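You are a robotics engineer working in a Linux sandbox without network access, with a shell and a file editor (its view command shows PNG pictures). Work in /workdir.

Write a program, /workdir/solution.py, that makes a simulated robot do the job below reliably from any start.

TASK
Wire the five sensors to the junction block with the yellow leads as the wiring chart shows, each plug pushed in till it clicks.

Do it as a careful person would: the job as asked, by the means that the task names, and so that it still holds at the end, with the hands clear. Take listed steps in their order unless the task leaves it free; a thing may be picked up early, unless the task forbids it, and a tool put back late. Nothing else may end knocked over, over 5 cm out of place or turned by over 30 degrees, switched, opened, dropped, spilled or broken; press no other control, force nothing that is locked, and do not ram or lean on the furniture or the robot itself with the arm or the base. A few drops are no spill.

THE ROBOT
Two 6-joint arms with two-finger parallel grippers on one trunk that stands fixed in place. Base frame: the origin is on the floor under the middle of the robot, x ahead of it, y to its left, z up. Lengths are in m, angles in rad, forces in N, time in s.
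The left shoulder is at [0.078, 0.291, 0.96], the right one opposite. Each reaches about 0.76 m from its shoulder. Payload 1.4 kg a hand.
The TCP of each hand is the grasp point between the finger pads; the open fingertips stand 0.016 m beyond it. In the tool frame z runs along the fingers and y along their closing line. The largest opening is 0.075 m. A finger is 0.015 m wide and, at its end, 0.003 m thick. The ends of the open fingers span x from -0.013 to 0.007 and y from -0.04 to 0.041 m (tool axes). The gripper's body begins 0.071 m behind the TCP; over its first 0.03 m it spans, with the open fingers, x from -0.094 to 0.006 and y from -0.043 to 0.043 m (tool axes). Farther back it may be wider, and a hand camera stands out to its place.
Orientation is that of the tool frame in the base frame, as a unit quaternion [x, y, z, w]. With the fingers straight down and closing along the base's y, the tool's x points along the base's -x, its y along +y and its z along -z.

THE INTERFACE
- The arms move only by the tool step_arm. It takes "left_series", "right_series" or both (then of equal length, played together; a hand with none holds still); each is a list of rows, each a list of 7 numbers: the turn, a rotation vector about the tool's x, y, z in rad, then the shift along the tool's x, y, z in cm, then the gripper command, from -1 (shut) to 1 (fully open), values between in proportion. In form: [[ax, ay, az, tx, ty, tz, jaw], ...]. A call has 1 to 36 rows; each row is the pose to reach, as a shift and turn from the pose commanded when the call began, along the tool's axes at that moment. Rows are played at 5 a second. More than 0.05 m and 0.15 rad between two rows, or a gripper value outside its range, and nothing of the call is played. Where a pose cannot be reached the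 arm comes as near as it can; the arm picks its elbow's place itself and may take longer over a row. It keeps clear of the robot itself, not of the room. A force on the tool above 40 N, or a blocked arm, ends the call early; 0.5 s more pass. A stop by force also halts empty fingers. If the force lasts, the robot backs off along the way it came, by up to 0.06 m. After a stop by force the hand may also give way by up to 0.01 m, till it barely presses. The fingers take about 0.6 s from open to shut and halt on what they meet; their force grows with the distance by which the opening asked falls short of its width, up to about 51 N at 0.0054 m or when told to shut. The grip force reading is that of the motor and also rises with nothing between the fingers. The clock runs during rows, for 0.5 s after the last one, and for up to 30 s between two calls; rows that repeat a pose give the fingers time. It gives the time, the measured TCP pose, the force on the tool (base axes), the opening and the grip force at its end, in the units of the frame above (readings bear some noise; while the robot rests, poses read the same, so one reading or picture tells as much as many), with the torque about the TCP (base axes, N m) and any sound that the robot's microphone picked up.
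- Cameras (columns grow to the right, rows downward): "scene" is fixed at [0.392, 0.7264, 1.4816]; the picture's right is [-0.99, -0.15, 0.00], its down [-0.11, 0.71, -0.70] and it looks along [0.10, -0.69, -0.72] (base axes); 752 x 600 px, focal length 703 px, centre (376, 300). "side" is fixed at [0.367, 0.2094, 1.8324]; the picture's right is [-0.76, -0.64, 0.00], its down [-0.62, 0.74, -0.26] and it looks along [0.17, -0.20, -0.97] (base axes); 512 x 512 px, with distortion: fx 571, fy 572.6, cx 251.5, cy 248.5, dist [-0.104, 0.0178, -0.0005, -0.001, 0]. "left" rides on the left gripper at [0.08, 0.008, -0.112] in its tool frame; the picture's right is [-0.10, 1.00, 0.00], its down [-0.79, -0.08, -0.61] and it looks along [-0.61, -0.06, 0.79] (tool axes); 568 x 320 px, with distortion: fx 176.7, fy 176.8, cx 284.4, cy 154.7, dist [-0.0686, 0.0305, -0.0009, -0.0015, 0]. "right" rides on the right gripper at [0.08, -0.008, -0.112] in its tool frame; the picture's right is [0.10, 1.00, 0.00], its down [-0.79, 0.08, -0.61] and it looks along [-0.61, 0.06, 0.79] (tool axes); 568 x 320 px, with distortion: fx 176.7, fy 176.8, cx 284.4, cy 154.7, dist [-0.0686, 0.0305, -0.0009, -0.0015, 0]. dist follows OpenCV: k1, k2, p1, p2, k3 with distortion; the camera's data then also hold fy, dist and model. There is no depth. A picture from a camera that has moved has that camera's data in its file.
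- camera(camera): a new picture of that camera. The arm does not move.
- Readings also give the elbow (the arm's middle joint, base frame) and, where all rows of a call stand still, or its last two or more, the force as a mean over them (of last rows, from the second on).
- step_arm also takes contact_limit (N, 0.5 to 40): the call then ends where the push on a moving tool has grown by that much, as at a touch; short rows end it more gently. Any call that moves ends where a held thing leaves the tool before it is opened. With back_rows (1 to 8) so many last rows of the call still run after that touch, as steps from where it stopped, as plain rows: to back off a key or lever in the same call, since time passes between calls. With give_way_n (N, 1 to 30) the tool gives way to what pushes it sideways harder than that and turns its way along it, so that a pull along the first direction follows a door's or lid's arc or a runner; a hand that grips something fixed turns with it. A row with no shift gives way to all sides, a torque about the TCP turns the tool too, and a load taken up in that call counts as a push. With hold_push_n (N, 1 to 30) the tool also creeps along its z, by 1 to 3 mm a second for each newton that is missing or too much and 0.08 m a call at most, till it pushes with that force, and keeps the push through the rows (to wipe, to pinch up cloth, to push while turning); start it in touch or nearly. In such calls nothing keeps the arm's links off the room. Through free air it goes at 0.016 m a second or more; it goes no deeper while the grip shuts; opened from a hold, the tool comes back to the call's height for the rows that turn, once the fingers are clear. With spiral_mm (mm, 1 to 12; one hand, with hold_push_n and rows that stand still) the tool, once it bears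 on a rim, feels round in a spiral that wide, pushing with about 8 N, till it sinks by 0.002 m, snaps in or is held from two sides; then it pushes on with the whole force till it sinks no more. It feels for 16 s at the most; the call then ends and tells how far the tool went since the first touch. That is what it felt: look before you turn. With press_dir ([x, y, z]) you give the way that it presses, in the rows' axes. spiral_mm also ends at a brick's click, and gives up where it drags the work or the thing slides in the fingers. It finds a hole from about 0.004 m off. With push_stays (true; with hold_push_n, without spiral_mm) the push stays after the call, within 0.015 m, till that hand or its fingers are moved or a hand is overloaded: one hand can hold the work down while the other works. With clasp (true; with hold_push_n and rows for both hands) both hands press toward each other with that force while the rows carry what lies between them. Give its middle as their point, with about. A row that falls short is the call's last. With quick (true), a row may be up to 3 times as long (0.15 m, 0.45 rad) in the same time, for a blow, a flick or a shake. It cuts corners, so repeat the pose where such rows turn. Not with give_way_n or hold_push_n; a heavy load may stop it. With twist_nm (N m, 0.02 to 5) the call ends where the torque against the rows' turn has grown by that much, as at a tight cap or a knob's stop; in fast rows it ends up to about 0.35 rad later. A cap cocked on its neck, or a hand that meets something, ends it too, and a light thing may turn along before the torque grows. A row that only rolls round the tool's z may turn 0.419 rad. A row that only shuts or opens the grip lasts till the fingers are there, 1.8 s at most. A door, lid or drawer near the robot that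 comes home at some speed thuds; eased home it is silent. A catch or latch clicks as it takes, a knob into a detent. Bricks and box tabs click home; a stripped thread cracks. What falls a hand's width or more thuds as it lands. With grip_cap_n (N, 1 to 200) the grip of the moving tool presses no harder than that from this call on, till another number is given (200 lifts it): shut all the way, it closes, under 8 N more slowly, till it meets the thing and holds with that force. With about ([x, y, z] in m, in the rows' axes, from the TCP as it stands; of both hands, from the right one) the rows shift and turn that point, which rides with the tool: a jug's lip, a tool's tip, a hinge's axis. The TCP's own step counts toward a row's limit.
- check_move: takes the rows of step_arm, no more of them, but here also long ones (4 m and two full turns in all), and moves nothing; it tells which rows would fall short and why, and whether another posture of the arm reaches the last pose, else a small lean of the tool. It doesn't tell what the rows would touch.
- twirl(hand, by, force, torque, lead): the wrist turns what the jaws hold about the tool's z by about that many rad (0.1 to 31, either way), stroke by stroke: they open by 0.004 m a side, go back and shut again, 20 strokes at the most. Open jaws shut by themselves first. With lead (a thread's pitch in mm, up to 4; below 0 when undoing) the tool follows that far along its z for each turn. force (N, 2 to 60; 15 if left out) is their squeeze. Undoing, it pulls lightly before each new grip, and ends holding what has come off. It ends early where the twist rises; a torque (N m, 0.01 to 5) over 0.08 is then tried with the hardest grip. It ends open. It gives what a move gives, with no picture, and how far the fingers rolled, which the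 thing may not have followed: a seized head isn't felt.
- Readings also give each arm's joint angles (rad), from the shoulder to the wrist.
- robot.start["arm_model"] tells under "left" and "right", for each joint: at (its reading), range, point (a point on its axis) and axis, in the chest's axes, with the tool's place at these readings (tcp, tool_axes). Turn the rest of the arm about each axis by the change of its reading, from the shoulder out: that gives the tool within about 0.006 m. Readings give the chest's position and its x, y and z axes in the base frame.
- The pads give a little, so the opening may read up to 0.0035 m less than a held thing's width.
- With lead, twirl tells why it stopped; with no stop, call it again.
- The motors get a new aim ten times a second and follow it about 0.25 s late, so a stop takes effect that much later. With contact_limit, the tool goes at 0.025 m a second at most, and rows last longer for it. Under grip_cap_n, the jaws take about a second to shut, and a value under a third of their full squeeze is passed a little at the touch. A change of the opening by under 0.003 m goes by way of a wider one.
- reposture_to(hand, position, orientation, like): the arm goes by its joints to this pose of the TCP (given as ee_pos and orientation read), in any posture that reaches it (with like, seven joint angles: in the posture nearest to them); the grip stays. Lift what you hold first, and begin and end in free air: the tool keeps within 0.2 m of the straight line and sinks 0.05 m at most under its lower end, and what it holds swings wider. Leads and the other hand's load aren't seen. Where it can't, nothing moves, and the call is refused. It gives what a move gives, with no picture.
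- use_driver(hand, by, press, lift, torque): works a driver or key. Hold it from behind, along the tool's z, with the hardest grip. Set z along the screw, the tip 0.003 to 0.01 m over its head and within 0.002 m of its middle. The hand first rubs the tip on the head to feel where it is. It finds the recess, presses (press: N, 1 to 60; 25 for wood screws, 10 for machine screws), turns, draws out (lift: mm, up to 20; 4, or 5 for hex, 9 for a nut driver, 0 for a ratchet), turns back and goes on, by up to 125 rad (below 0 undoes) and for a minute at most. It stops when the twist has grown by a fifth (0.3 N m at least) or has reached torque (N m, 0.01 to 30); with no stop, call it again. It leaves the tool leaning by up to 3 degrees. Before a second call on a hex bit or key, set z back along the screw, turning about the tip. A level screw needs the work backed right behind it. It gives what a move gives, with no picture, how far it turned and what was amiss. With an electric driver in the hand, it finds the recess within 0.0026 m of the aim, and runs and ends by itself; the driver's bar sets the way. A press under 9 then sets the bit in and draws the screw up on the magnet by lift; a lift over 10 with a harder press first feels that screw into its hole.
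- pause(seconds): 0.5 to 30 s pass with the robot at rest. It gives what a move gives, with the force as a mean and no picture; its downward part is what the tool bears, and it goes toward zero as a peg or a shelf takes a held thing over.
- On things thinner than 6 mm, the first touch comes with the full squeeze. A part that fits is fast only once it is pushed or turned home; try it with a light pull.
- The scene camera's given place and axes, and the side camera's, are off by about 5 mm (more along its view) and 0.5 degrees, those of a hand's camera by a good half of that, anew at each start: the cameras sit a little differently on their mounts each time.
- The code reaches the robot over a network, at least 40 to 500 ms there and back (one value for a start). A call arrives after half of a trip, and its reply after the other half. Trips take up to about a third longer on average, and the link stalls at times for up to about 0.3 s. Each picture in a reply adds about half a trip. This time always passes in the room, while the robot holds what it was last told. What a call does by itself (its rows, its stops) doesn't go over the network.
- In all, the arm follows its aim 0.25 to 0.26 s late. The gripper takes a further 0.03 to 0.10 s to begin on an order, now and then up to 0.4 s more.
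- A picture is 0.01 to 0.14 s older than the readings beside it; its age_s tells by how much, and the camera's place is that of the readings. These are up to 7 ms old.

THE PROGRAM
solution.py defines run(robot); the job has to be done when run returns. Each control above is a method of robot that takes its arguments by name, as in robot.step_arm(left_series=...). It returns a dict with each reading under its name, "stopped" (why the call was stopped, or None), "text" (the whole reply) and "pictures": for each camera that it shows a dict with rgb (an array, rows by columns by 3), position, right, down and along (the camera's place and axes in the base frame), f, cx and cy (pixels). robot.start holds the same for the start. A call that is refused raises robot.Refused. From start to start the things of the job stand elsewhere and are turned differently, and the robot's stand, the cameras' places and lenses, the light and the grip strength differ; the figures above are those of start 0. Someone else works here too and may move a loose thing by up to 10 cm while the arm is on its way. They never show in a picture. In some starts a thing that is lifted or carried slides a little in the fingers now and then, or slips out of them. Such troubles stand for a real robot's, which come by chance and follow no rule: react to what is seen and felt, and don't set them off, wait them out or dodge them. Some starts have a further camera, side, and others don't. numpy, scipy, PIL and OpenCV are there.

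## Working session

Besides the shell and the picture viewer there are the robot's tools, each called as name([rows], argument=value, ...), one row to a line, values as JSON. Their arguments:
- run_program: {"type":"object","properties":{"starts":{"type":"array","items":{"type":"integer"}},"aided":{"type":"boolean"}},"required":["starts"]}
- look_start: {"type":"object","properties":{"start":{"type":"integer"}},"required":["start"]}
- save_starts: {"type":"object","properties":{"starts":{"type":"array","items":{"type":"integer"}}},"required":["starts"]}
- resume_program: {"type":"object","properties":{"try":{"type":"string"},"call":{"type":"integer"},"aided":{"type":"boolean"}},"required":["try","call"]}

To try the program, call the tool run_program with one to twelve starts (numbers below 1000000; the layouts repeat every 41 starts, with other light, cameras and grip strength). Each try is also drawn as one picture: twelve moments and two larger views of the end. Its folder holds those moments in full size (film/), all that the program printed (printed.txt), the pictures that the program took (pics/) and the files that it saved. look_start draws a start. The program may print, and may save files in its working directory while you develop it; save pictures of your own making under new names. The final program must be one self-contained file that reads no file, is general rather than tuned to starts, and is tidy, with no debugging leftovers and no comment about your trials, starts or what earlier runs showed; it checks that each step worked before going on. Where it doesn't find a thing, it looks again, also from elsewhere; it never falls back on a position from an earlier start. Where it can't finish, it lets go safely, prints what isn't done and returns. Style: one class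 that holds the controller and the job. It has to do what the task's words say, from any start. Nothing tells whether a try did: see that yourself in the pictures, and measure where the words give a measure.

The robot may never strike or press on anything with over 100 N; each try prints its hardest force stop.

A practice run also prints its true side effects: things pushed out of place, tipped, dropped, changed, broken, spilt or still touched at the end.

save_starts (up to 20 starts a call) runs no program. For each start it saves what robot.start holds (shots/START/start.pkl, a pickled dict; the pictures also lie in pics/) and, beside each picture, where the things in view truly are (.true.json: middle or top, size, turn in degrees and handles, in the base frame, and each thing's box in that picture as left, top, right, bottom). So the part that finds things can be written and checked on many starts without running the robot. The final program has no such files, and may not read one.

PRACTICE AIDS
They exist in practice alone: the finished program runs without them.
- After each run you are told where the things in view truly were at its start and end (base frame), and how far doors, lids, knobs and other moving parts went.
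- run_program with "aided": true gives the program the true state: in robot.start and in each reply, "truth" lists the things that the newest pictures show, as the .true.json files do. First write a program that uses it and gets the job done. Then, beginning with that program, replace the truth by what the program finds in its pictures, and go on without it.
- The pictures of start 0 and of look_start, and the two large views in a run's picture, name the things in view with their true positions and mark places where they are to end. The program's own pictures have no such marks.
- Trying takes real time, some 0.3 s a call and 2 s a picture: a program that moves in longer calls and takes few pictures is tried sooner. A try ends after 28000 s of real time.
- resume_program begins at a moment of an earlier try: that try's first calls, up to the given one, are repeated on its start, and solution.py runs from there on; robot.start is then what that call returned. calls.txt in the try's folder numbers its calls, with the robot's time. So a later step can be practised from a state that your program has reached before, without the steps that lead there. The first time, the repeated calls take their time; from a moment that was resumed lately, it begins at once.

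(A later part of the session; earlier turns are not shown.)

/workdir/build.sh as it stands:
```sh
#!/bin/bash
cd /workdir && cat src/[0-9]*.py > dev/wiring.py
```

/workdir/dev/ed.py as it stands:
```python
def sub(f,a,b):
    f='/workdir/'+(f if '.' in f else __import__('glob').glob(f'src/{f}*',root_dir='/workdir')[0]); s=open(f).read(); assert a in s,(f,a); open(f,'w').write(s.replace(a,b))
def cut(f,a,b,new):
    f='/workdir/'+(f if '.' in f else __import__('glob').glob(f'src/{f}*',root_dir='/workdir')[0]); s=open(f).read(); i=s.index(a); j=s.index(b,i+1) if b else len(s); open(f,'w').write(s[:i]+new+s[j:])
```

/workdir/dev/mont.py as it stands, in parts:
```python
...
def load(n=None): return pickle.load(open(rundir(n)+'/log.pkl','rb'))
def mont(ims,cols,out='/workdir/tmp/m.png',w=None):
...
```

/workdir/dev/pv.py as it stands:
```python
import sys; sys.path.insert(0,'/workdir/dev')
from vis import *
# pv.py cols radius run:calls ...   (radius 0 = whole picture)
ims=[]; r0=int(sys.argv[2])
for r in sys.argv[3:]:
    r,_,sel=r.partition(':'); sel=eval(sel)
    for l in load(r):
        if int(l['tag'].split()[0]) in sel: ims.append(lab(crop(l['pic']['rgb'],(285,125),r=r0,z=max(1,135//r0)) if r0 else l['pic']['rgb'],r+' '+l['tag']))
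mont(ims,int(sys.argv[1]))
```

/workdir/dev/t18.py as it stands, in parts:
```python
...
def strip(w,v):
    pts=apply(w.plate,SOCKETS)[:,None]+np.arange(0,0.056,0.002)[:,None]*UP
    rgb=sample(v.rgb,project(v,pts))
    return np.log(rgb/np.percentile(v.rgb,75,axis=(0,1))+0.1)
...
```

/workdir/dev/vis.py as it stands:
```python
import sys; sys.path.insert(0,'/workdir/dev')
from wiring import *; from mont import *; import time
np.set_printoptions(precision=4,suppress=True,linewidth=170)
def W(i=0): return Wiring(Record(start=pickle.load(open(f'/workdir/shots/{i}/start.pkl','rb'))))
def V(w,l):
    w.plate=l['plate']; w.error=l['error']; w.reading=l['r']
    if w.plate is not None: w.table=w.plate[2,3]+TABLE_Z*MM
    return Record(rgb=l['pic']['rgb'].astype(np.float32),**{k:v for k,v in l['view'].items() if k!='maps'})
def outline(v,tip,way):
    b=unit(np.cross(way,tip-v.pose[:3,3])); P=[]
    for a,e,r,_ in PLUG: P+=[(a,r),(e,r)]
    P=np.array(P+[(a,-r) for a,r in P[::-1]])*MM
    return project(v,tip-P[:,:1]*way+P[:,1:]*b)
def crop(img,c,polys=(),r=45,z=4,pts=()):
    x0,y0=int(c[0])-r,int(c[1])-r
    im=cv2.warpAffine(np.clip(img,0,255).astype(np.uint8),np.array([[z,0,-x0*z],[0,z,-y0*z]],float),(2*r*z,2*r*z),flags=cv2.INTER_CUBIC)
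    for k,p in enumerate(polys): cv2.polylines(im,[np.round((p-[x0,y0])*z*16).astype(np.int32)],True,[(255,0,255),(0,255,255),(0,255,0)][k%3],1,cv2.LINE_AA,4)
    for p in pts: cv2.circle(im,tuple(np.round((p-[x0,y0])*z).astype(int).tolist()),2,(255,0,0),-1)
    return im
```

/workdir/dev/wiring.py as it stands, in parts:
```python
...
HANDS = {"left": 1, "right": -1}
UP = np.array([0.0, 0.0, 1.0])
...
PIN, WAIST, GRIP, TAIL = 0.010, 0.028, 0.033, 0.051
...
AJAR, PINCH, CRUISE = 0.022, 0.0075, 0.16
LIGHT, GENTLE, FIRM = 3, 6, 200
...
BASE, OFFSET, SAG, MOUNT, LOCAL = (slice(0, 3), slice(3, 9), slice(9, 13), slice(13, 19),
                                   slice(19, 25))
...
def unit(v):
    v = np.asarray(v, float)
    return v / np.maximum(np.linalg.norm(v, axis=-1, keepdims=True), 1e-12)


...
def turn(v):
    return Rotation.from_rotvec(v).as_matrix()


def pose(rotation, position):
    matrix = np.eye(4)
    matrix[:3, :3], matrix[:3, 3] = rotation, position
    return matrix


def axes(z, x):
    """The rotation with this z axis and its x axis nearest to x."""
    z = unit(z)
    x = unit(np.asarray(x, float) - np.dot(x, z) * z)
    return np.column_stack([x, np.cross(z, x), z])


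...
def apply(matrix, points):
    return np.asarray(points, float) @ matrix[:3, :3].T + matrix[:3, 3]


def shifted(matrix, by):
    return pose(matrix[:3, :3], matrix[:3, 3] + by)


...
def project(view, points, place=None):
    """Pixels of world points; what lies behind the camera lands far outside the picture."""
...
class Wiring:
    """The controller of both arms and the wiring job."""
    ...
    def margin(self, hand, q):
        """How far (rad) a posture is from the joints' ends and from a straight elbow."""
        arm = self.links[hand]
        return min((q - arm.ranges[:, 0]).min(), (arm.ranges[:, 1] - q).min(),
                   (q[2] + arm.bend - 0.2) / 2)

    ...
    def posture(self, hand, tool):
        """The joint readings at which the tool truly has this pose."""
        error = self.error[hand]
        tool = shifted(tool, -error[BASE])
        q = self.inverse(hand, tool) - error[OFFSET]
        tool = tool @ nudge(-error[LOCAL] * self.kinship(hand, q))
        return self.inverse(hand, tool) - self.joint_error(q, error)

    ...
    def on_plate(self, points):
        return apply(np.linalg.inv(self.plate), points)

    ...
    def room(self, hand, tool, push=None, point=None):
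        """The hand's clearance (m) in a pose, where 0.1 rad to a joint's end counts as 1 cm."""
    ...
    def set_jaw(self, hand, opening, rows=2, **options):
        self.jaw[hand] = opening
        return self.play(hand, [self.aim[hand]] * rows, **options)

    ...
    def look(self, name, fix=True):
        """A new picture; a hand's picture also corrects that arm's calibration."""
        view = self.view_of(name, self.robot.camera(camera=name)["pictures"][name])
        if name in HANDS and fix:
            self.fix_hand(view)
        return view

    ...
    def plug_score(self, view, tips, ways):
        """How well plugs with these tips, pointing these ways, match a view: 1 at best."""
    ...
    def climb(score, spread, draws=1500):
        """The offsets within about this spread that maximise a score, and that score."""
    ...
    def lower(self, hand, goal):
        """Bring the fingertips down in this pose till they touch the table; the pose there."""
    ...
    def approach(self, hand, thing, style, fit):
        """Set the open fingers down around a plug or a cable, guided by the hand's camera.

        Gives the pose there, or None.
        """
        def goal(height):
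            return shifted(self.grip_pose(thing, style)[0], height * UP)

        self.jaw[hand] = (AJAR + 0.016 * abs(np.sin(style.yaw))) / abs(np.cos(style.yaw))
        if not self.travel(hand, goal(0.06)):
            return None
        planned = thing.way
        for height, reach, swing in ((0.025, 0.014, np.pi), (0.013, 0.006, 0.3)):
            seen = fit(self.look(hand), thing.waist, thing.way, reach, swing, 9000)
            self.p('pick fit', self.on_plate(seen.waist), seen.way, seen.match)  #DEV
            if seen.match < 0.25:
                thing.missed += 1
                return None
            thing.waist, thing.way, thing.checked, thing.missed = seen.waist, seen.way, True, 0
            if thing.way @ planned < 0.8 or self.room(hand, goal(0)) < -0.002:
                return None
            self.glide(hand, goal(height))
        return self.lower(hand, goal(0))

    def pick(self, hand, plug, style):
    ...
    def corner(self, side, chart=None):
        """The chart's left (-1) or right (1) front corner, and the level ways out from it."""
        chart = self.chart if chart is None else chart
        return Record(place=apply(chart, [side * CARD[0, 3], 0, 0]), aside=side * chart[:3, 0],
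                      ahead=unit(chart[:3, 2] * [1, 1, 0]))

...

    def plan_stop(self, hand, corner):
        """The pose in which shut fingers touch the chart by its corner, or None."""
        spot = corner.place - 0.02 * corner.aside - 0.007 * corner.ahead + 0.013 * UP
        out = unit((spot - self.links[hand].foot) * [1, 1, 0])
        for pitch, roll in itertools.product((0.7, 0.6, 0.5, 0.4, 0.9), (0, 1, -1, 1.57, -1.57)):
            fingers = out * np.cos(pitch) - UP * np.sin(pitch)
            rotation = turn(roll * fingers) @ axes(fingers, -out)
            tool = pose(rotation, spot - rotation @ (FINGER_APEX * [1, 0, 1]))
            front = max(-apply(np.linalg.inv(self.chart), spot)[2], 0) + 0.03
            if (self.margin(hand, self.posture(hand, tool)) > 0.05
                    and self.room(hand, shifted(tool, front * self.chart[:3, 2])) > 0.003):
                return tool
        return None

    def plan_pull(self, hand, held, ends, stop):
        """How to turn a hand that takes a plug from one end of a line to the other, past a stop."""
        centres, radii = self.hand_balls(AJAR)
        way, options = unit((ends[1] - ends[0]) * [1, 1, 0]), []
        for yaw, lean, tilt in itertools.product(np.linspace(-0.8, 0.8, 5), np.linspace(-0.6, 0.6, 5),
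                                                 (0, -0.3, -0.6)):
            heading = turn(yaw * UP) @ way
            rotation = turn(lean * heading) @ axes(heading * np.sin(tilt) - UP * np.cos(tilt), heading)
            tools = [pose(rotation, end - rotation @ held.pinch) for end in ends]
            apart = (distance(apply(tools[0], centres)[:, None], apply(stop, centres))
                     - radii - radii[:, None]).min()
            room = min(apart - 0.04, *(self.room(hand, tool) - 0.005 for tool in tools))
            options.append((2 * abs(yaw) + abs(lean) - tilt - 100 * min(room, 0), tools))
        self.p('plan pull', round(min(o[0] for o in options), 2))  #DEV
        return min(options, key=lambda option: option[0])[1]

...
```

```bash
cd /workdir && sed -n 1,110p src/40_plug.py; grep -n "def " src/30_plate.py; sed -n '/def look/,/def fix_fingers/p' src/30_plate.py
```

```text
    # ------------------------------------------------------ seeing plugs and leads

    def camera_in_hand(self, view):
        return view.mount @ nudge(self.error[view.name][MOUNT])

    def finger_mask(self, view):
        """1 where a view is free of its hand's fingers."""
        mask = np.ones(view.rgb.shape[:2], np.float32)
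        if view.name in HANDS:
            for side in (1, -1):
                finger = project(view, (FINGER + [0, view.opening / 2, 0]) * [1, side, 1],
                                 self.camera_in_hand(view))
                cv2.fillConvexPoly(mask, cv2.convexHull(np.round(finger).astype(np.int32)), 0)
                mask[int(finger[3, 1]):, 160:-160] = 0
        return mask

    def lead_maps(self, view):
        """How black, metallic and cable-yellow each pixel is against the wood, and if it counts."""
        if not hasattr(view, "maps"):
            rgb = view.rgb + 4
            r, g, b = np.moveaxis(rgb, 2, 0)
            wooden = (r > 1.15 * b) & (r < 2.3 * b) & (g < 0.97 * r) & (g > 0.65 * r) & (r > 60)
            wood = np.median(rgb[wooden], 0) if wooden.sum() > 500 else COLOURS["wood"]
            r, g, b = np.moveaxis(np.log(rgb / wood), 2, 0)
            cable = ramp(g - b, 0.1, 0.35) * ramp(g - r, 0, 0.07) * ramp(g, -1.6, -1.1)
            black = ramp(np.exp(g), 0.7, 0.3) * (1 - cable) * ramp(b - r, -0.15, 0.15)
            metal = ramp(b - r, 0.04, 0.25) * (1 - 0.6 * black)
            maps = np.dstack([black, metal, cable, np.ones_like(g)]).astype(np.float32)
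            view.maps = blur(maps * self.finger_mask(view)[..., None], 0.5)
        return view.maps

    @staticmethod
    def plug_pattern():
        """Points in and around a plug: along, across, pixels further out; each map's weight."""
        rows = []
        for begin, end, radius, look in PLUG:
            count, weights = round((end - begin) / 2.2), np.r_[np.eye(3)[look], -0.5]
            covered = 0.3 * np.eye(4)[CABLE] * (radius > 5)
            for along, side in itertools.product(
                    begin + (np.arange(count) + 0.5) * (end - begin) / count, (1, -1)):
                for share, out in ((0.75, 1.3), (0.25, 2.5)) if radius > 5 else ((0.35, 1.5),):
                    rows.append([along * MM, side * share * radius * MM, 0, *weights + covered])
                    rows.append([along * MM, side * radius * MM, side * out, *-weights])
        rows += [[along * MM, across * MM, 0, -0.5, -1, 0, 0.5]
                 for along in (-1.2, -3) for across in (-1, 0, 1)]
        rows = np.array(rows)
        return rows[:, :3].T, rows[:, 3:] / (0.5 * len(rows))

    def plug_score(self, view, tips, ways):
        """How well plugs with these tips, pointing these ways, match a view: 1 at best."""
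        (along, across, out), weights = self.pattern
        rays = tips - view.pose[:3, 3]
        across = across + out * (rays @ view.pose[:3, 2:3]) / view.K[0, 0]
        points = (tips[:, None] - along[:, None] * ways[:, None]
                  + across[..., None] * unit(np.cross(ways, rays))[:, None])
        return (sample(self.lead_maps(view), project(view, points)) * weights).sum((1, 2))

    @staticmethod
    def climb(score, spread, draws=1500):
        """The offsets within about this spread that maximise a score, and that score."""
        random = np.random.default_rng(0)
        tries = np.vstack([np.zeros(len(spread)), random.uniform(-1, 1, (draws, len(spread)))])
        for width in (0.15, 0.07, 0.03, 0.012, 0):
            values = score(tries * spread)
            best = tries[np.argsort(-values)[:8]]
            tries = np.vstack([best, np.repeat(best, 20, 0)
                               + width * random.normal(size=(160, len(spread)))])
        return best[0] * spread, values.max()

    def fit_plug(self, view, waist, way, reach, swing, draws=1500):
        """The lying plug that a view shows near this one."""
        def plugs(offsets):
            return waist + offsets * [1, 1, 0], turn(offsets * UP) @ way

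        def score(offsets):
            waists, ways = plugs(offsets)
            return self.plug_score(view, waists + WAIST * ways, ways)

        offsets, match = self.climb(score, [reach, reach, swing], draws)
        waist, way = plugs(offsets)
        return Record(waist=waist, way=way, match=match)

    def fit_cable(self, view, waist, way, reach, swing, draws=1500):
        """The stretch of lying cable that a view shows near this one."""
        cable = self.lead_maps(view)[..., CABLE].copy()
        along = np.arange(-0.02, 0.021, 0.004)[:, None]

        def stretches(offsets):
            return waist + offsets[..., :1] * np.cross(UP, way), turn(offsets[..., 1:] * UP) @ way

        def score(offsets):
            waists, ways = stretches(offsets)
            middle, left, right = (
                sample(cable, project(view, (waists + out * np.cross(UP, ways))[:, None]
                                      + along * ways[:, None])) for out in (0, 0.005, -0.005))
            return (middle - (left + right) / 2).mean(1) - 6 * np.abs(offsets[:, 0])

        offsets, match = self.climb(score, [2.5 * reach, min(swing, 0.5)], draws)
        waist, way = stretches(offsets)
        return Record(waist=waist, way=way, match=match)

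    def find_plugs(self, view):
        """All that looks like a plug lying on the table or the plate."""
        cell = 0.002
        grid = np.stack(np.meshgrid(np.arange(-0.14, 0.42, cell), np.arange(-0.56, 0.58, cell),
                                    [TABLE_Z * MM + PLUG_RADIUS], indexing="ij"), -1)[:, :, 0]
        flat = sample(self.lead_maps(view), project(view, apply(self.plate, grid)))
        black = flat[..., BLACK]
        spots = blur(black - cv2.morphologyEx(black, cv2.MORPH_OPEN, np.ones((17, 17))), 2)
4:    def view_of(self, name, picture):
18:    def eye(self, view, error=None):
23:    def look(self, name, fix=True):
30:    def plate_edges(self):
34:        def edge(a, b, z, normal, inner, outer, weight, count):
57:    def plate_patches(self):
70:    def colour_maps(rgb):
83:    def match_colours(self, view, doubt):
102:    def match_edges(self, view, place, edges, reach):
135:    def register(self, view, doubt):
143:            def miss(v):
146:            def cost(v):
158:    def fix_hand(self, view):
177:    def fix_fingers(self, views):
183:        def tips(e):
208:    def find_plate(self, view):
    def look(self, name, fix=True):
        """A new picture; a hand's picture also corrects that arm's calibration."""
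        view = self.view_of(name, self.robot.camera(camera=name)["pictures"][name])
        if name in HANDS and fix:
            self.fix_hand(view)
        return view

    def plate_edges(self):
        """Points on the plate's colour edges: place, outward normal, both colours, weight."""
        rows = []

        def edge(a, b, z, normal, inner, outer, weight, count):
            for t in (np.arange(count) + 0.5) / count:
                x, y = np.add(a, np.subtract(b, a) * t)
                rows.append([x * MM, y * MM, z * MM, *normal, 0, inner, outer, weight])

        for y, s in itertools.product(PORT_Y, (1, -1)):
            edge((-33.4, y + 12.3 * s), (-16.8, y + 12.3 * s), 0, (0, s), WHITE, YELLOW, 1, 5)
            edge((-34.35, y + 6 * s), (-34.35, y + 11.5 * s), 0, (-1, 0), WHITE, YELLOW, 1, 2)
            edge((-15.75, y + 6 * s), (-15.75, y + 11.5 * s), 0, (1, 0), WHITE, YELLOW, 1, 3)
        for stripe, y in enumerate(SENSOR_Y):
            edge((-34.85, y - 21), (-34.85, y + 21), SENSOR_Z, (-1, 0), WHITE, DARK, 0.7, 8)
            edge((-20.25, y - 21), (-20.25, y + 21), SENSOR_Z, (1, 0), WHITE, stripe, 1, 8)
            edge((-12.2, y - 21), (-12.2, y + 21), SENSOR_Z, (1, 0), stripe, DARK, 1, 8)
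            for s in (1, -1):
                side = y + 23.35 * s
                edge((-18.8, side), (-13.7, side), SENSOR_Z, (0, s), stripe, DARK, 1, 3)
                edge((-33.4, side), (-21.8, side), SENSOR_Z, (0, s), WHITE, DARK, 0.7, 3)
        edge((20.2, -105), (20.2, 105), -1, (1, 0), YELLOW, STEEL, 0.7, 30)
        edge((-54.5, -330), (-54.5, 340), TABLE_Z + 4, (-1, 0), STEEL, WOOD, 0.2, 40)
        rows = np.array(rows)
        return Record(points=rows[:, :3], normals=rows[:, 3:6], inner=rows[:, 6].astype(int),
                      outer=rows[:, 7].astype(int), weight=rows[:, 8])

    def plate_patches(self):
        """Points inside the plate's coloured areas, and their colours."""
        rows = []
        for y, s in itertools.product(PORT_Y, (1, -1)):
            rows += [(x, y + 9 * s, 0, WHITE) for x in (-31, -25, -20)]
            rows += [(x, y + d * s, 0, YELLOW) for x, d in ((-25, 17), (-11, 12), (15, 6), (2, 16))]
        for (stripe, y), d in itertools.product(enumerate(SENSOR_Y), range(-18, 19, 9)):
            rows += [(x, y + d, SENSOR_Z, colour) for x, colour in
                     ((-15.5, stripe), (-17, stripe), (-22.5, WHITE), (-9, DARK))]
        rows = np.array(rows)
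        return rows[:, :3] * MM, rows[:, 3].astype(int)

    @staticmethod
    def colour_maps(rgb):
        """How much each pixel looks like each colour up to DARK."""
        value = rgb.max(2)
        tint, level = (rgb + 8) / (value[..., None] + 8), value / np.percentile(value, 75)
        maps = []
        for index, colour in enumerate(list(COLOURS.values())[:DARK]):
            gap = (tint - np.add(colour, 8) / (max(colour) + 8)) ** 2
            gap = gap @ (1, 1, 0.3 if index == YELLOW else 1)
            floor = 0.55 if index == WHITE else 0.2
            maps.append(np.exp(-gap / (0.03 if index >= YELLOW else 0.05))
                        * ramp(level, floor, floor + 0.25))
        return np.array(maps + [ramp(level, 0.65, 0.45)], np.float32)

    def match_colours(self, view, doubt):
        """The camera correction, drawn from its doubt, that best lays the plate on its colours."""
        points, colours = self.plate_patches()
        points = apply(np.linalg.inv(view.pose) @ self.plate, points)
        maps = np.pad(self.colour_maps(view.rgb) - 0.25, ((0, 0), (1, 1), (1, 1)))
        root, random = np.linalg.cholesky(doubt), np.random.default_rng(0)
        draws = np.vstack([np.zeros(6), 1.3 * random.normal(size=(2500, 6))])
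        for stage, sigma in enumerate((3, 2, 1.5, 1)):
            soft = np.array([blur(m, sigma) for m in maps])
            soft[:, [0, -1]] = soft[:, :, [0, -1]] = 0
            moves = draws @ root.T
            local = (points - moves[:, None, :3]) @ turn(moves[:, 3:])
            u, v = np.moveaxis(np.round(project(view, local, np.eye(4))).astype(int) + 1, -1, 0)
            score = soft[colours, v.clip(0, soft.shape[1] - 1), u.clip(0, soft.shape[2] - 1)]
            best = draws[np.argsort(0.3 * (draws ** 2).sum(1) - score.sum(1))[:20]]
            draws = np.vstack([best, np.repeat(best, 50, 0)
                               + 0.35 * 0.7 ** stage * random.normal(size=(1000, 6))])
        return root @ best[0]

    def match_edges(self, view, place, edges, reach):
        """Seek each edge point along its normal: points, pixels, normals, weights, total weight."""
        points = apply(self.plate, edges.points)
        outward = edges.normals @ self.plate[:3, :3].T * MM
        pixels = project(view, points, place)
        along = project(view, points + np.cross(outward, UP), place) - pixels
        normals = unit(along[:, ::-1] * (1, -1))
        scale = (normals * (project(view, points + outward, place) - pixels)).sum(1)
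        normals *= np.sign(scale)[:, None]
        steps = np.arange(-reach - 2, reach + 2.01, 0.5)
        profile = sample(view.rgb, pixels[:, None] + steps[:, None] * normals[:, None])
        palette = np.array(list(COLOURS.values()), float)
        inner, outer = palette[edges.inner], palette[edges.outer]
        contrast = np.linalg.norm(inner - outer, axis=1)[:, None]
        wanted = np.hstack([inner, outer])[:, None]
        seen = np.concatenate([profile[:, :-6], profile[:, 6:]], 2)
        gain = (seen * wanted).sum(2) / (wanted ** 2).sum(2)
        misfit = np.linalg.norm(seen - gain[..., None] * wanted, axis=2) / (gain * contrast + 1)
        slope = ((profile[:, 1:-5] - profile[:, 5:-1]) * (inner - outer)[:, None]).sum(2)
        slope /= contrast ** 2
        before, here, after, misfit = slope[:, :-2], slope[:, 1:-1], slope[:, 2:], misfit[:, 1:-1]
        merit = np.where((here >= before) & (here > after) & (misfit < 0.45) & (here > 0.15),
                         here * (0.7 - misfit), -1)
        best = np.arange(len(merit)), merit.argmax(1)
        offset = steps[4:-4][best[1]] + 0.25 * (before - after)[best] / np.minimum(
            (before - 2 * here + after)[best], -1e-6)
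        weight = (edges.weight * ramp(np.abs(scale), 0.15, 0.7)
                  * ramp(np.linalg.norm(along, axis=1), 0, 1)
                  * ((pixels > 4) & (pixels < np.array(view.rgb.shape[1::-1]) - 5)).all(1))
        found = (merit[best] > 0) & (weight > 0)
        pixels = pixels + offset[:, None] * normals
        return points[found], pixels[found], normals[found], weight[found], weight.sum()

    def register(self, view, doubt):
        """The camera correction that fits the plate, with its remaining doubt; None if unsure."""
        move, edges = self.match_colours(view, doubt), self.plate_edges()
        whiten = np.linalg.inv(np.linalg.cholesky(doubt))
        for reach in (5, 3, 2, 1.5):
            points, pixels, normals, weight, total = self.match_edges(
                view, view.pose @ nudge(move), edges, reach)

            def miss(v):
                return ((project(view, points, view.pose @ nudge(v)) - pixels) * normals).sum(1)

            def cost(v):
                r = miss(v) / (0.3 * reach)
                return np.r_[np.sign(r) * np.sqrt(np.log1p(r * r)) * weight, whiten @ v]

            fit = least_squares(cost, move, x_scale=np.sqrt(np.diag(doubt)), max_nfev=25)
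            move = fit.x
        support = weight[np.abs(miss(move)) < 0.7].sum()
        view.support = support, total
        if support < max(30, 0.45 * total):
            return None
        return move, np.linalg.inv(fit.jac.T @ fit.jac)

    def fix_hand(self, view):
        """Update an arm's calibration from how its camera sees the plate."""
        hand = view.name
        error, keep = self.error[hand], np.ones(len(SPREAD))
        keep[LOCAL] = 0.97 * self.kinship(hand, view.q)
        error *= keep
        doubt = self.doubt[hand] * np.outer(keep, keep) + np.diag((1 - keep ** 2) * SPREAD ** 2)
        self.fixed_at[hand], self.doubt[hand] = view.q, doubt
        view.pose = self.eye(view)
        slope = np.array([between(view.pose, self.eye(view, error + 1e-5 * step)) / 1e-5
                          for step in np.eye(len(SPREAD))]).T
        before = slope @ doubt @ slope.T
        found = self.register(view, before)
        if found:
            gain = doubt @ slope.T @ np.linalg.inv(before)
            error += gain @ found[0]
            doubt += gain @ (found[1] - before) @ gain.T
            view.pose, view.fixed = self.eye(view), True

    def fix_fingers(self, views):
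```

```bash
cd /workdir && python dev/pv.py 3 0 '32_15:[16,30,32]' '32_4:[29,31,48]'
```

```text
(no output)
```

View /workdir/tmp/m.png

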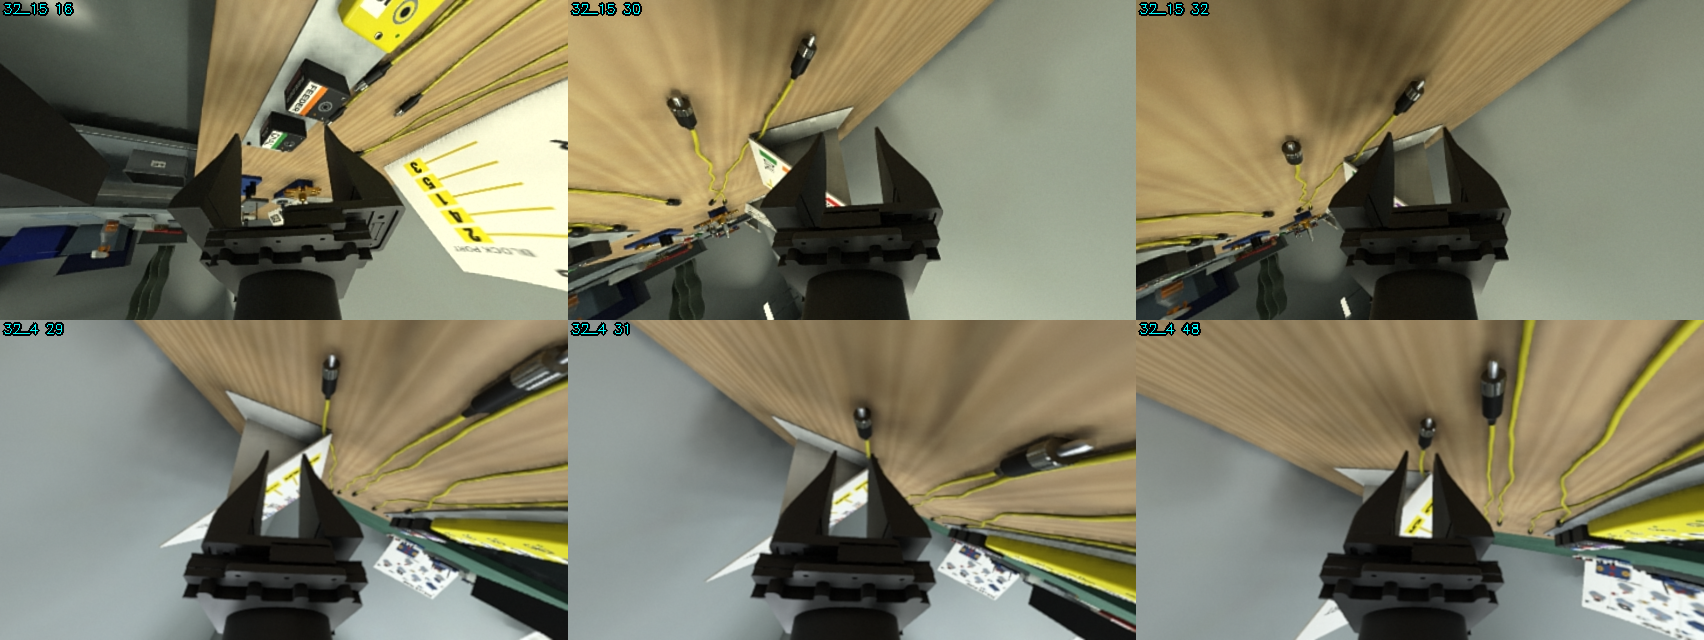

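```bash
cd /workdir && python - <<'E'
import sys; sys.path.insert(0,'dev')
from vis import *
ims=[]
for r,calls in (('32_4',[29,46,66]),('32_15',[30,45]),('32_19',[31,33]),('32_45',range(46,54))):
    for l in load(r):
        n=int(l['tag'].split()[0])
        if n in calls and l['cam'] in HANDS and len(ims)<8:
            w=W(0); v=V(w,l)
            st=max((f for f in glob.glob('runs/%03d_start%s/state_*.pkl'%(32,r.split('_')[1])) if int(f.split('_')[-1][:-4])<=n),key=lambda f:int(f.split('_')[-1][:-4]))
            w.chart=pickle.load(open(st,'rb'))['chart']
            c=project(v,w.corner(-HANDS[l['cam']]).place)
            ims.append(lab(crop(255*(l['pic']['rgb']/255)**0.7,c,r=32,z=7),r+' '+l['tag']))
mont(ims,4)
E
```

```text
(no output)
```

View /workdir/tmp/m.png

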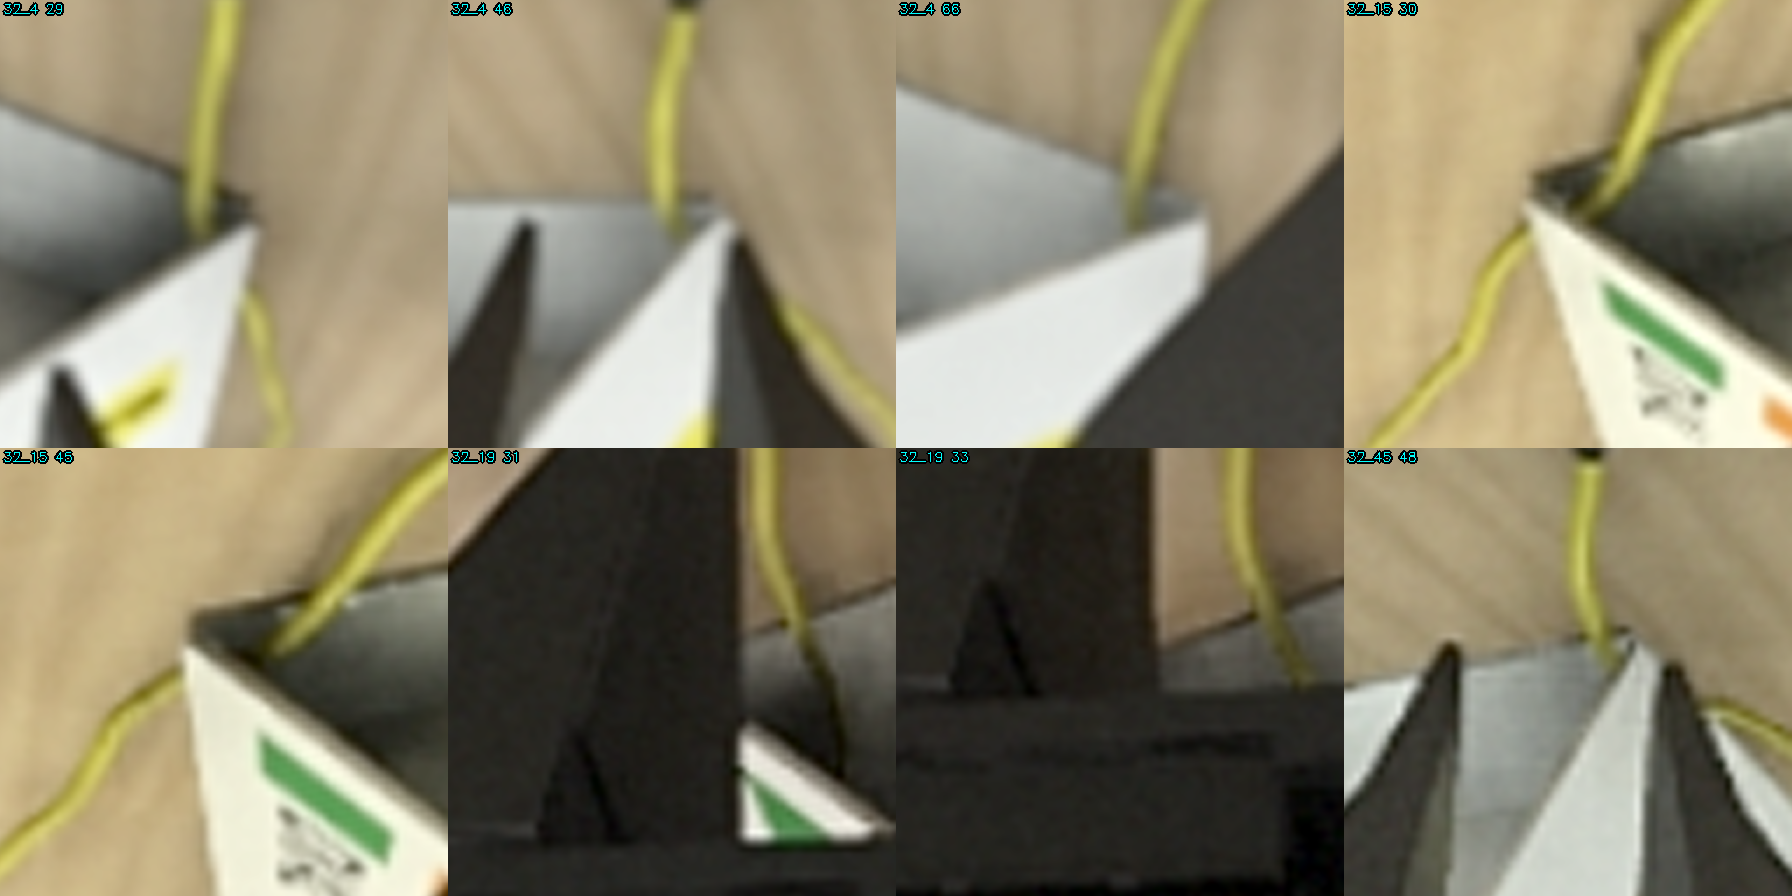

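```bash
cd /workdir && cat > dev/t27.py <<'E'
import sys,re; sys.path.insert(0,'/workdir/dev')
from vis import *
def nums(s): return np.array([float(x) for x in re.findall(r'-?\d+\.\d*',s)])
for r in sys.argv[1:]:
    L={int(l['tag'].split()[0]):l for l in load(r) if l['cam'] in HANDS}; w=W(0); k=0
    for line in open('/workdir/runs/%03d_start%s/out.txt'%(int(r.split('_')[0]),r.split('_')[1])):
        n=int(line.split()[0][1:]) if line[0]=='[' else 0
        if ' FREE ' in line: ref=nums(line)[:3]; k+=1; sty=nums(line)[3:6]
        if k>3: break
        if 'pick fit' in line:
            x=nums(line); v=V(w,L[n]); waist,way=apply(w.plate,x[:3]),x[3:6]; ray=unit(waist-v.pose[:3,3])
            def plugs(o): return waist+o[...,:3]*[1,1,0]+o[...,3:]*ray, turn(o[...,:3]*UP)@way
            def score(o):
                a,b=plugs(o); return w.plug_score(v,a+WAIST*b,b)
            o,m=w.climb(score,[0.003,0.003,0.1,0.03],4000); p=plugs(o)[0]
            q=waist+ray*(ray@(apply(w.plate,ref)-waist))
            print(r,n,v.fixed,'elev %.0f'%np.degrees(np.arcsin(-ray[2])),'flat',np.round(1000*(x[:3]-ref),1)[:2],'%.2f'%x[6],'free',np.round(1000*(w.on_plate(p)-ref),1),'%.2f'%m,'near',np.round(1000*(w.on_plate(q)-ref),1))
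        if 'landed' in line or ' shut' in line: print('    ',line.strip()[:50])
E
python dev/t27.py 32_15 32_56 32_4 32_45 32_60 32_17
```

```text
32_15 30 False elev 38 flat [-9.6  4.1] 0.64 free [  0.8  -7.3 -13.3] 0.72 near [-6.4 -0.4 -4.4]
32_15 32 False elev 24 flat [-11.9  10.4] 0.55 free [  5.4  -7.8 -12.6] 0.68 near [-3.7  0.3 -5.8]
     [35 90s] landed [ 0.2 -0.8 -2.2] [-0.1 -0.1  0. ] 
     [37 95s] shut 0.0074 0.1 [ 6.1 -1.9 -1.8] [-0.4 -1
32_15 45 False elev 35 flat [-11.3   5.9] 0.65 free [  5.4  -7.2 -15.5] 0.75 near [-5.6  0.1 -5.7]
32_15 47 False elev 21 flat [-14.   13.2] 0.58 free [  4.6  -3.8 -10.4] 0.71 near [-2.5  1.2 -6.5]
     [49 122s] landed [ 0.3 -1.9  1.4] [-0.2 -0.5 -0.2]
     [51 129s] shut 0.0067 0.2 [ 2.5 -0.4 -0.6] [ 0.3 -
32_15 59 False elev 37 flat [-11.5   4.1] 0.67 free [  3.   -4.7 -12.9] 0.76 near [-5.7 -0.5 -5.5]
32_15 61 False elev 22 flat [-13.5   9.4] 0.61 free [ 3.8 -1.9 -8.8] 0.73 near [-2.6  0.4 -5.7]
     [65 157s] landed [0.  1.4 1.2] [-0.   0.2 -0. ] [-
     [67 163s] shut 0.0083 0.0 [ 2.4 -0.3 -1.5] [-0.1 -
32_56 30 False elev 35 flat [-6.9  5.6] 0.63 free [  0.1  -5.3 -10.7] 0.65 near [-4.5  0.8 -3.8]
32_56 32 False elev 23 flat [-9.4 13.5] 0.54 free [  7.3 -21.5 -16.8] 0.62 near [-3.6  1.1 -5.9]
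     [37 94s] landed [ 2.8 -0.  -1.1] [-0.1 -0.7 -0. ] 
     [40 100s] shut 0.0067 0.0 [ 7.  -2.6  1.7] [-0.5 -
32_56 49 False elev 34 flat [-7.2  8.4] 0.61 free [  5.8 -19.  -20. ] 0.63 near [-4.   1.8 -5. ]
32_56 51 False elev 23 flat [-8.6 16.5] 0.51 free [  5.2 -18.9 -15.7] 0.55 near [-3.   1.8 -6.5]
     [58 136s] landed [-1.3  0.1 -1.9] [-0.1  0.3 -0. ]
     [60 140s] shut 0.0074 0.0 [-0.3 -0.1 -7.9] [-0.3  
32_56 69 False elev 40 flat [-7.8  5.5] 0.69 free [  1.2  -3.2 -11.7] 0.73 near [-4.5  1.3 -4.5]
32_56 71 False elev 26 flat [-11.2  11.2] 0.63 free [ 1.2 -0.7 -9.3] 0.73 near [-3.1  1.3 -6.2]
     [75 171s] landed [ 0.2 -1.7  0.4] [-0.  -0.4 -0.1]
     [77 177s] shut 0.0069 0.0 [3.3 0.9 0.5] [ 0.4 -1.2
32_4 29 False elev 38 flat [ 0.3 -0.8] 0.68 free [-1.9 -8.2  6.5] 0.71 near [ 0.4 -0.4 -0.3]
32_4 31 False elev 22 flat [-2.3 -0.6] 0.60 free [ -5.5 -14.    4.6] 0.62 near [-2.   0.4 -0.4]
     [34 89s] landed [ 0.8  0.5 -3.4] [ 0.1 -0.4  0.1] 
     [36 94s] shut 0.0127 49.0 [ 2.3  1.8 -3.8] [ 0.1 -
32_4 46 False elev 42 flat [1.4 0.9] 0.68 free [-2.3 -6.5  8.9] 0.69 near [1.  0.2 0.7]
32_4 48 False elev 33 flat [ 0.9 -0.5] 0.62 free [-3.4 -9.1  7.5] 0.66 near [ 0.9 -0.5 -0. ]
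     [53 129s] landed [-0.2  0.7 -4.8] [ 0.1 -0.2  0.1]
     [55 133s] shut 0.0122 53.4 [ 0.8  1.  -5.2] [ 0.3 
32_4 66 True elev 68 flat [ 0.  -0.3] 0.62 free [-1.4 -5.7 16.1] 0.65 near [ 0.  -0.3 -0.1]
32_4 68 True elev 63 flat [-0.6  0.5] 0.55 free [-1.7 -3.1  8.9] 0.57 near [-0.6  0.4  0.1]
     [70 167s] landed [-0.1 -0.1  1.7] [-0.1 -0.1  0.1]
     [72 171s] shut 0.0122 53.0 [0.2 0.2 0.7] [-0.1 -0.
32_45 29 False elev 36 flat [-0.5  2. ] 0.70 free [-1.8 -2.3  3.8] 0.72 near [-0.8  0.8  0.9]
32_45 31 False elev 22 flat [-3.8  2.5] 0.61 free [-7.1 -9.9  4.5] 0.65 near [-4.1  1.4  0.5]
     [36 95s] landed [ 1.4  0.6 -2.7] [ 0.2 -0.4 -0.1] 
     [38 99s] shut 0.013 31.8 [ 2.3 -0.4 -4.7] [-0.1 -0
32_45 48 False elev 41 flat [2.3 2.8] 0.67 free [-2.2 -4.2  8.4] 0.70 near [1.2 1.1 1.8]
32_45 50 False elev 33 flat [-0.7  1. ] 0.65 free [-6.2 -7.2  7.5] 0.70 near [-0.9  0.7  0.2]
     [55 135s] landed [ 1.4  0.4 -6.1] [ 0.1 -0.3 -0.1]
     [57 139s] shut 0.0123 29.0 [ 1.5  0.5 -6. ] [ 0.1 
32_45 79 True elev 54 flat [1.5 8.9] 0.55 free [  5.2  16.  -13.9] 0.58 near [0.  6.3 4. ]
32_45 81 False elev 48 flat [1.8 8.6] 0.44 free [-0.3  7.1  3.2] 0.44 near [-0.6  6.5  3.5]
     [85 214s] landed [-1.6  0.1 -4.2] [-0.3  0.3  0.1]
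     [87 218s] shut 0.0125 29.4 [-1.8  0.8 -4.5] [0.3 0
32_60 31 False elev 66 flat [-1.7  0. ] 0.58 free [-2.6  3.1  9. ] 0.59 near [-1.7 -0.  -0.1]
32_60 33 False elev 60 flat [-1.   0.4] 0.43 free [-2.9  6.5 14.9] 0.49 near [-1.   0.3 -0.3]
     [38 105s] landed [-0.1 -0.3  8.4] [ 0.1  0.  -0. ]
     [40 108s] shut 0.0073 0.3 [ 1.7 -0.   8.4] [ 0.1 -
32_60 50 False elev 63 flat [ 5.3 -1.4] 0.62 free [ 3.8  5.2 15.5] 0.66 near [ 5.2 -0.9  1. ]
32_60 52 False elev 57 flat [ 6.  -1.5] 0.43 free [ 4.8  7.  17.3] 0.48 near [ 5.9 -0.9  0.9]
     [58 149s] landed [-0.1  1.8  0.6] [ 0.2 -0.2  0.1]
     [60 153s] shut 0.0129 34.7 [-0.1 -0.1 -0.6] [ 0.1 
32_17 39 False elev 67 flat [-3.5 -4.7] 0.71 free [-2.3 -8.2 12.7] 0.73 near [-3.6 -4.2 -1.3]
32_17 41 False elev 61 flat [-3.  -5.3] 0.65 free [-2.  -8.8  8.8] 0.67 near [-3.3 -4.3 -1.9]
     [45 126s] landed [ 1.8 -0.6 -4.6] [-0.  -0.5 -0.3]
     [47 129s] shut 0.0124 51.1 [-0.7 -1.1 -4.9] [-0.2 
```

```bash
cd /workdir && cp -r src src_bak_032 && python - <<'E'
import sys; sys.path.insert(0,'dev')
from ed import *
sub('30','    def fix_fingers(self, views):','''    def fix_height(self, view, seen, known):
        """Correct a hand's height by a known place on the table; where the view then shows it."""
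        ray = unit(seen - view.pose[:3, 3])
        slide = ray * (ray @ (known - seen))
        self.error[view.name][LOCAL][:3] -= slide[2] * self.tool(view.name)[2, :3]
        return seen + slide * [1, 1, 0]

    def fix_fingers(self, views):''')
sub('50','''            seen = fit(self.look(hand), thing.waist, thing.way, reach, swing, 9000)
''','''            view = self.look(hand)
            seen = fit(view, thing.waist, thing.way, reach, swing, 9000)
''')
sub('50','''                return None
            thing.waist, thing.way, thing.checked''','''                return None
            if not view.fixed:
                seen.waist = self.fix_height(view, seen.waist, thing.waist)
            thing.waist, thing.way, thing.checked''')
sub('50','''        return self.lower(hand, goal(0))
''','''        if (self.jaw[hand] - AJAR) * abs(style.lean) > 0.003:
            # Wide open, the lower finger of a leaning hand meets the table too early.
            self.lower(hand, goal((self.jaw[hand] - AJAR) * abs(style.lean) / 2))
            self.set_jaw(hand, AJAR, rows=4, grip_cap_n=GENTLE)
        return self.lower(hand, goal(0))
''')
cut('70','    def plan_stop','    def plan_pull','''    def plan_stop(self, hand, corner):
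        """The pose in which shut fingers lie across the chart's edge by this corner, or None."""
        spot = corner.place + 0.02 * self.chart[:3, 1] + 0.01 * corner.aside
        out = unit((spot - self.links[hand].foot) * [1, 1, 0])
        for pitch, yaw in itertools.product((0.7, 0.6, 0.5, 0.4, 0.9), (0.3, 0)):
            fingers = unit(out - yaw * corner.aside) * np.cos(pitch) - UP * np.sin(pitch)
            rotation = axes(fingers, np.cross(fingers, UP) * -HANDS[hand] * -1)
            tool = pose(rotation, spot - rotation @ [0.007, 0, -0.004])
            if (self.margin(hand, self.posture(hand, tool)) > 0.03
                    and self.room(hand, shifted(tool, -0.045 * fingers)) > 0.003):
                return tool
        return None

''')
E
./build.sh; cat dev/t26.py; cat > dev/t28.py <<'E'
import sys; sys.path.insert(0,'/workdir/dev')
from vis import *
Wiring.p=lambda s,*a: print(*a)
for r in (15,4,19,17):
    w=W(0); f=sorted(glob.glob(f'runs/032_start{r}/state_*.pkl'),key=lambda f:int(f.split('_')[-1][:-4]))[0]; w.__dict__.update(pickle.load(open(f,'rb')))
    side=-1 if r in(15,19) else 1; c=w.corner(side); hand,other=sorted(HANDS,key=lambda h:HANDS[h]*side)
    T=w.plan_stop(other,c); print(r,c.place,c.aside,other,None if T is None else (T[:3,0],T[:3,2],w.posture(other,T)))
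E
python dev/t28.py
```

```text
import sys; sys.path.insert(0,'/workdir/dev')
from vis import *
P=pickle.load(open('/workdir/tmp/plates.pkl','rb'))
def setup(i):
    w=W(i); w.plate=P[i,'scene']; w.table=w.plate[2,3]+TABLE_Z*MM; w.p=lambda *a:None
    vs=[w.view_of(c,w.robot.start['pictures'][c]) for c in ('scene',) if c in w.robot.start['pictures']]
    w.read_chart(vs); w.layout=w.sort_out(vs); return w
if __name__=='__main__':
  print(W(0).links['left'])
  for i in range(20):
    w=setup(i); C=np.linalg.inv(w.chart); best=[]
    for e in w.layout.ends:
        if e.real and e.mate:
            a,b=apply(C,[e.waist,e.other])
            if abs(a[0])>0.21 and b[0]*np.sign(a[0])<0.21:
                t=(0.21*np.sign(a[0])-a[0])/(b[0]-a[0]); best.append(((a+t*(b-a))[2]/0.866,a[0],e))
    d,x,e=min(best,key=lambda b:b[0]); print(i,round(d*1000),round(x*1000),e.waist,[ (lambda s:s and (s.yaw,s.tilt,s.lean))(w.plan_grip(h,e,w.styles('shift'))) for h in HANDS] if d<0.03 else '')
15 [0.6996 0.0566 0.7293] [-0.1442  0.9895 -0.    ] right (array([-0.2108,  0.9775, -0.    ]), array([ 0.8579,  0.185 , -0.4794]), array([ 0.5319,  1.5791, -1.0261, -0.0826, -0.2936,  1.7196]))
4 [0.6941 0.0099 0.7458] [-0.0121 -0.9999  0.    ] left (array([-0.1335, -0.9911, -0.    ]), array([ 0.758 , -0.1021, -0.6442]), array([-0.4254,  1.3678, -0.7587,  0.05  ,  0.2206, -1.7117]))
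19 [0.5937 0.2207 0.7517] [ 0.0296  0.9996 -0.    ] right None
17 [ 0.5436 -0.0731  0.7423] [-0.1944 -0.9809  0.    ] left (array([-0.3559, -0.9345,  0.    ]), array([ 0.7148, -0.2722, -0.6442]), array([-0.6367,  1.0766, -0.0738, -0.273 ,  0.2268, -1.7397]))
```

```bash
cd /workdir && python - <<'E'
import sys; sys.path.insert(0,'dev')
from ed import *
sub('70','np.cross(fingers, UP) * -HANDS[hand] * -1','np.cross(UP, fingers) * HANDS[hand]')
E
./build.sh; python dev/t28.py; python -c "
import sys; sys.path.insert(0,'dev')
from vis import *
print(W(0).links['left'])"
```

```text
15 [0.6996 0.0566 0.7293] [-0.1442  0.9895 -0.    ] right None
4 [0.6941 0.0099 0.7458] [-0.0121 -0.9999  0.    ] left (array([ 0.4225,  0.9063, -0.    ]), array([ 0.6932, -0.3232, -0.6442]), array([-0.5345,  1.4508, -0.9286,  0.1192,  0.074 ,  1.5571]))
19 [0.5937 0.2207 0.7517] [ 0.0296  0.9996 -0.    ] right None
17 [ 0.5436 -0.0731  0.7423] [-0.1944 -0.9809  0.    ] left (array([ 0.3559,  0.9345, -0.    ]), array([ 0.7148, -0.2722, -0.6442]), array([-0.8239,  1.1974, -0.3527, -0.0791,  0.3657,  1.2712]))
namespace(foot=array([0.06  , 0.2999, 0.9599]), shoulder=np.float64(0.020036964873314966), upper=np.float64(0.26395525470558967), fore=np.float64(0.2523043596437987), bend=np.float64(1.3303511797932681), wrist=np.float64(0.07399483613781777), tool=array([0.0439, 0.    , 0.1664]), ranges=array([[-3.0194,  2.5831],
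       [-1.5359,  2.0595],
       [-1.5359,  1.4835],
       [-1.5359,  1.5359],
       [-1.5359,  1.5359],
       [-2.0095,  2.0095]]))
```

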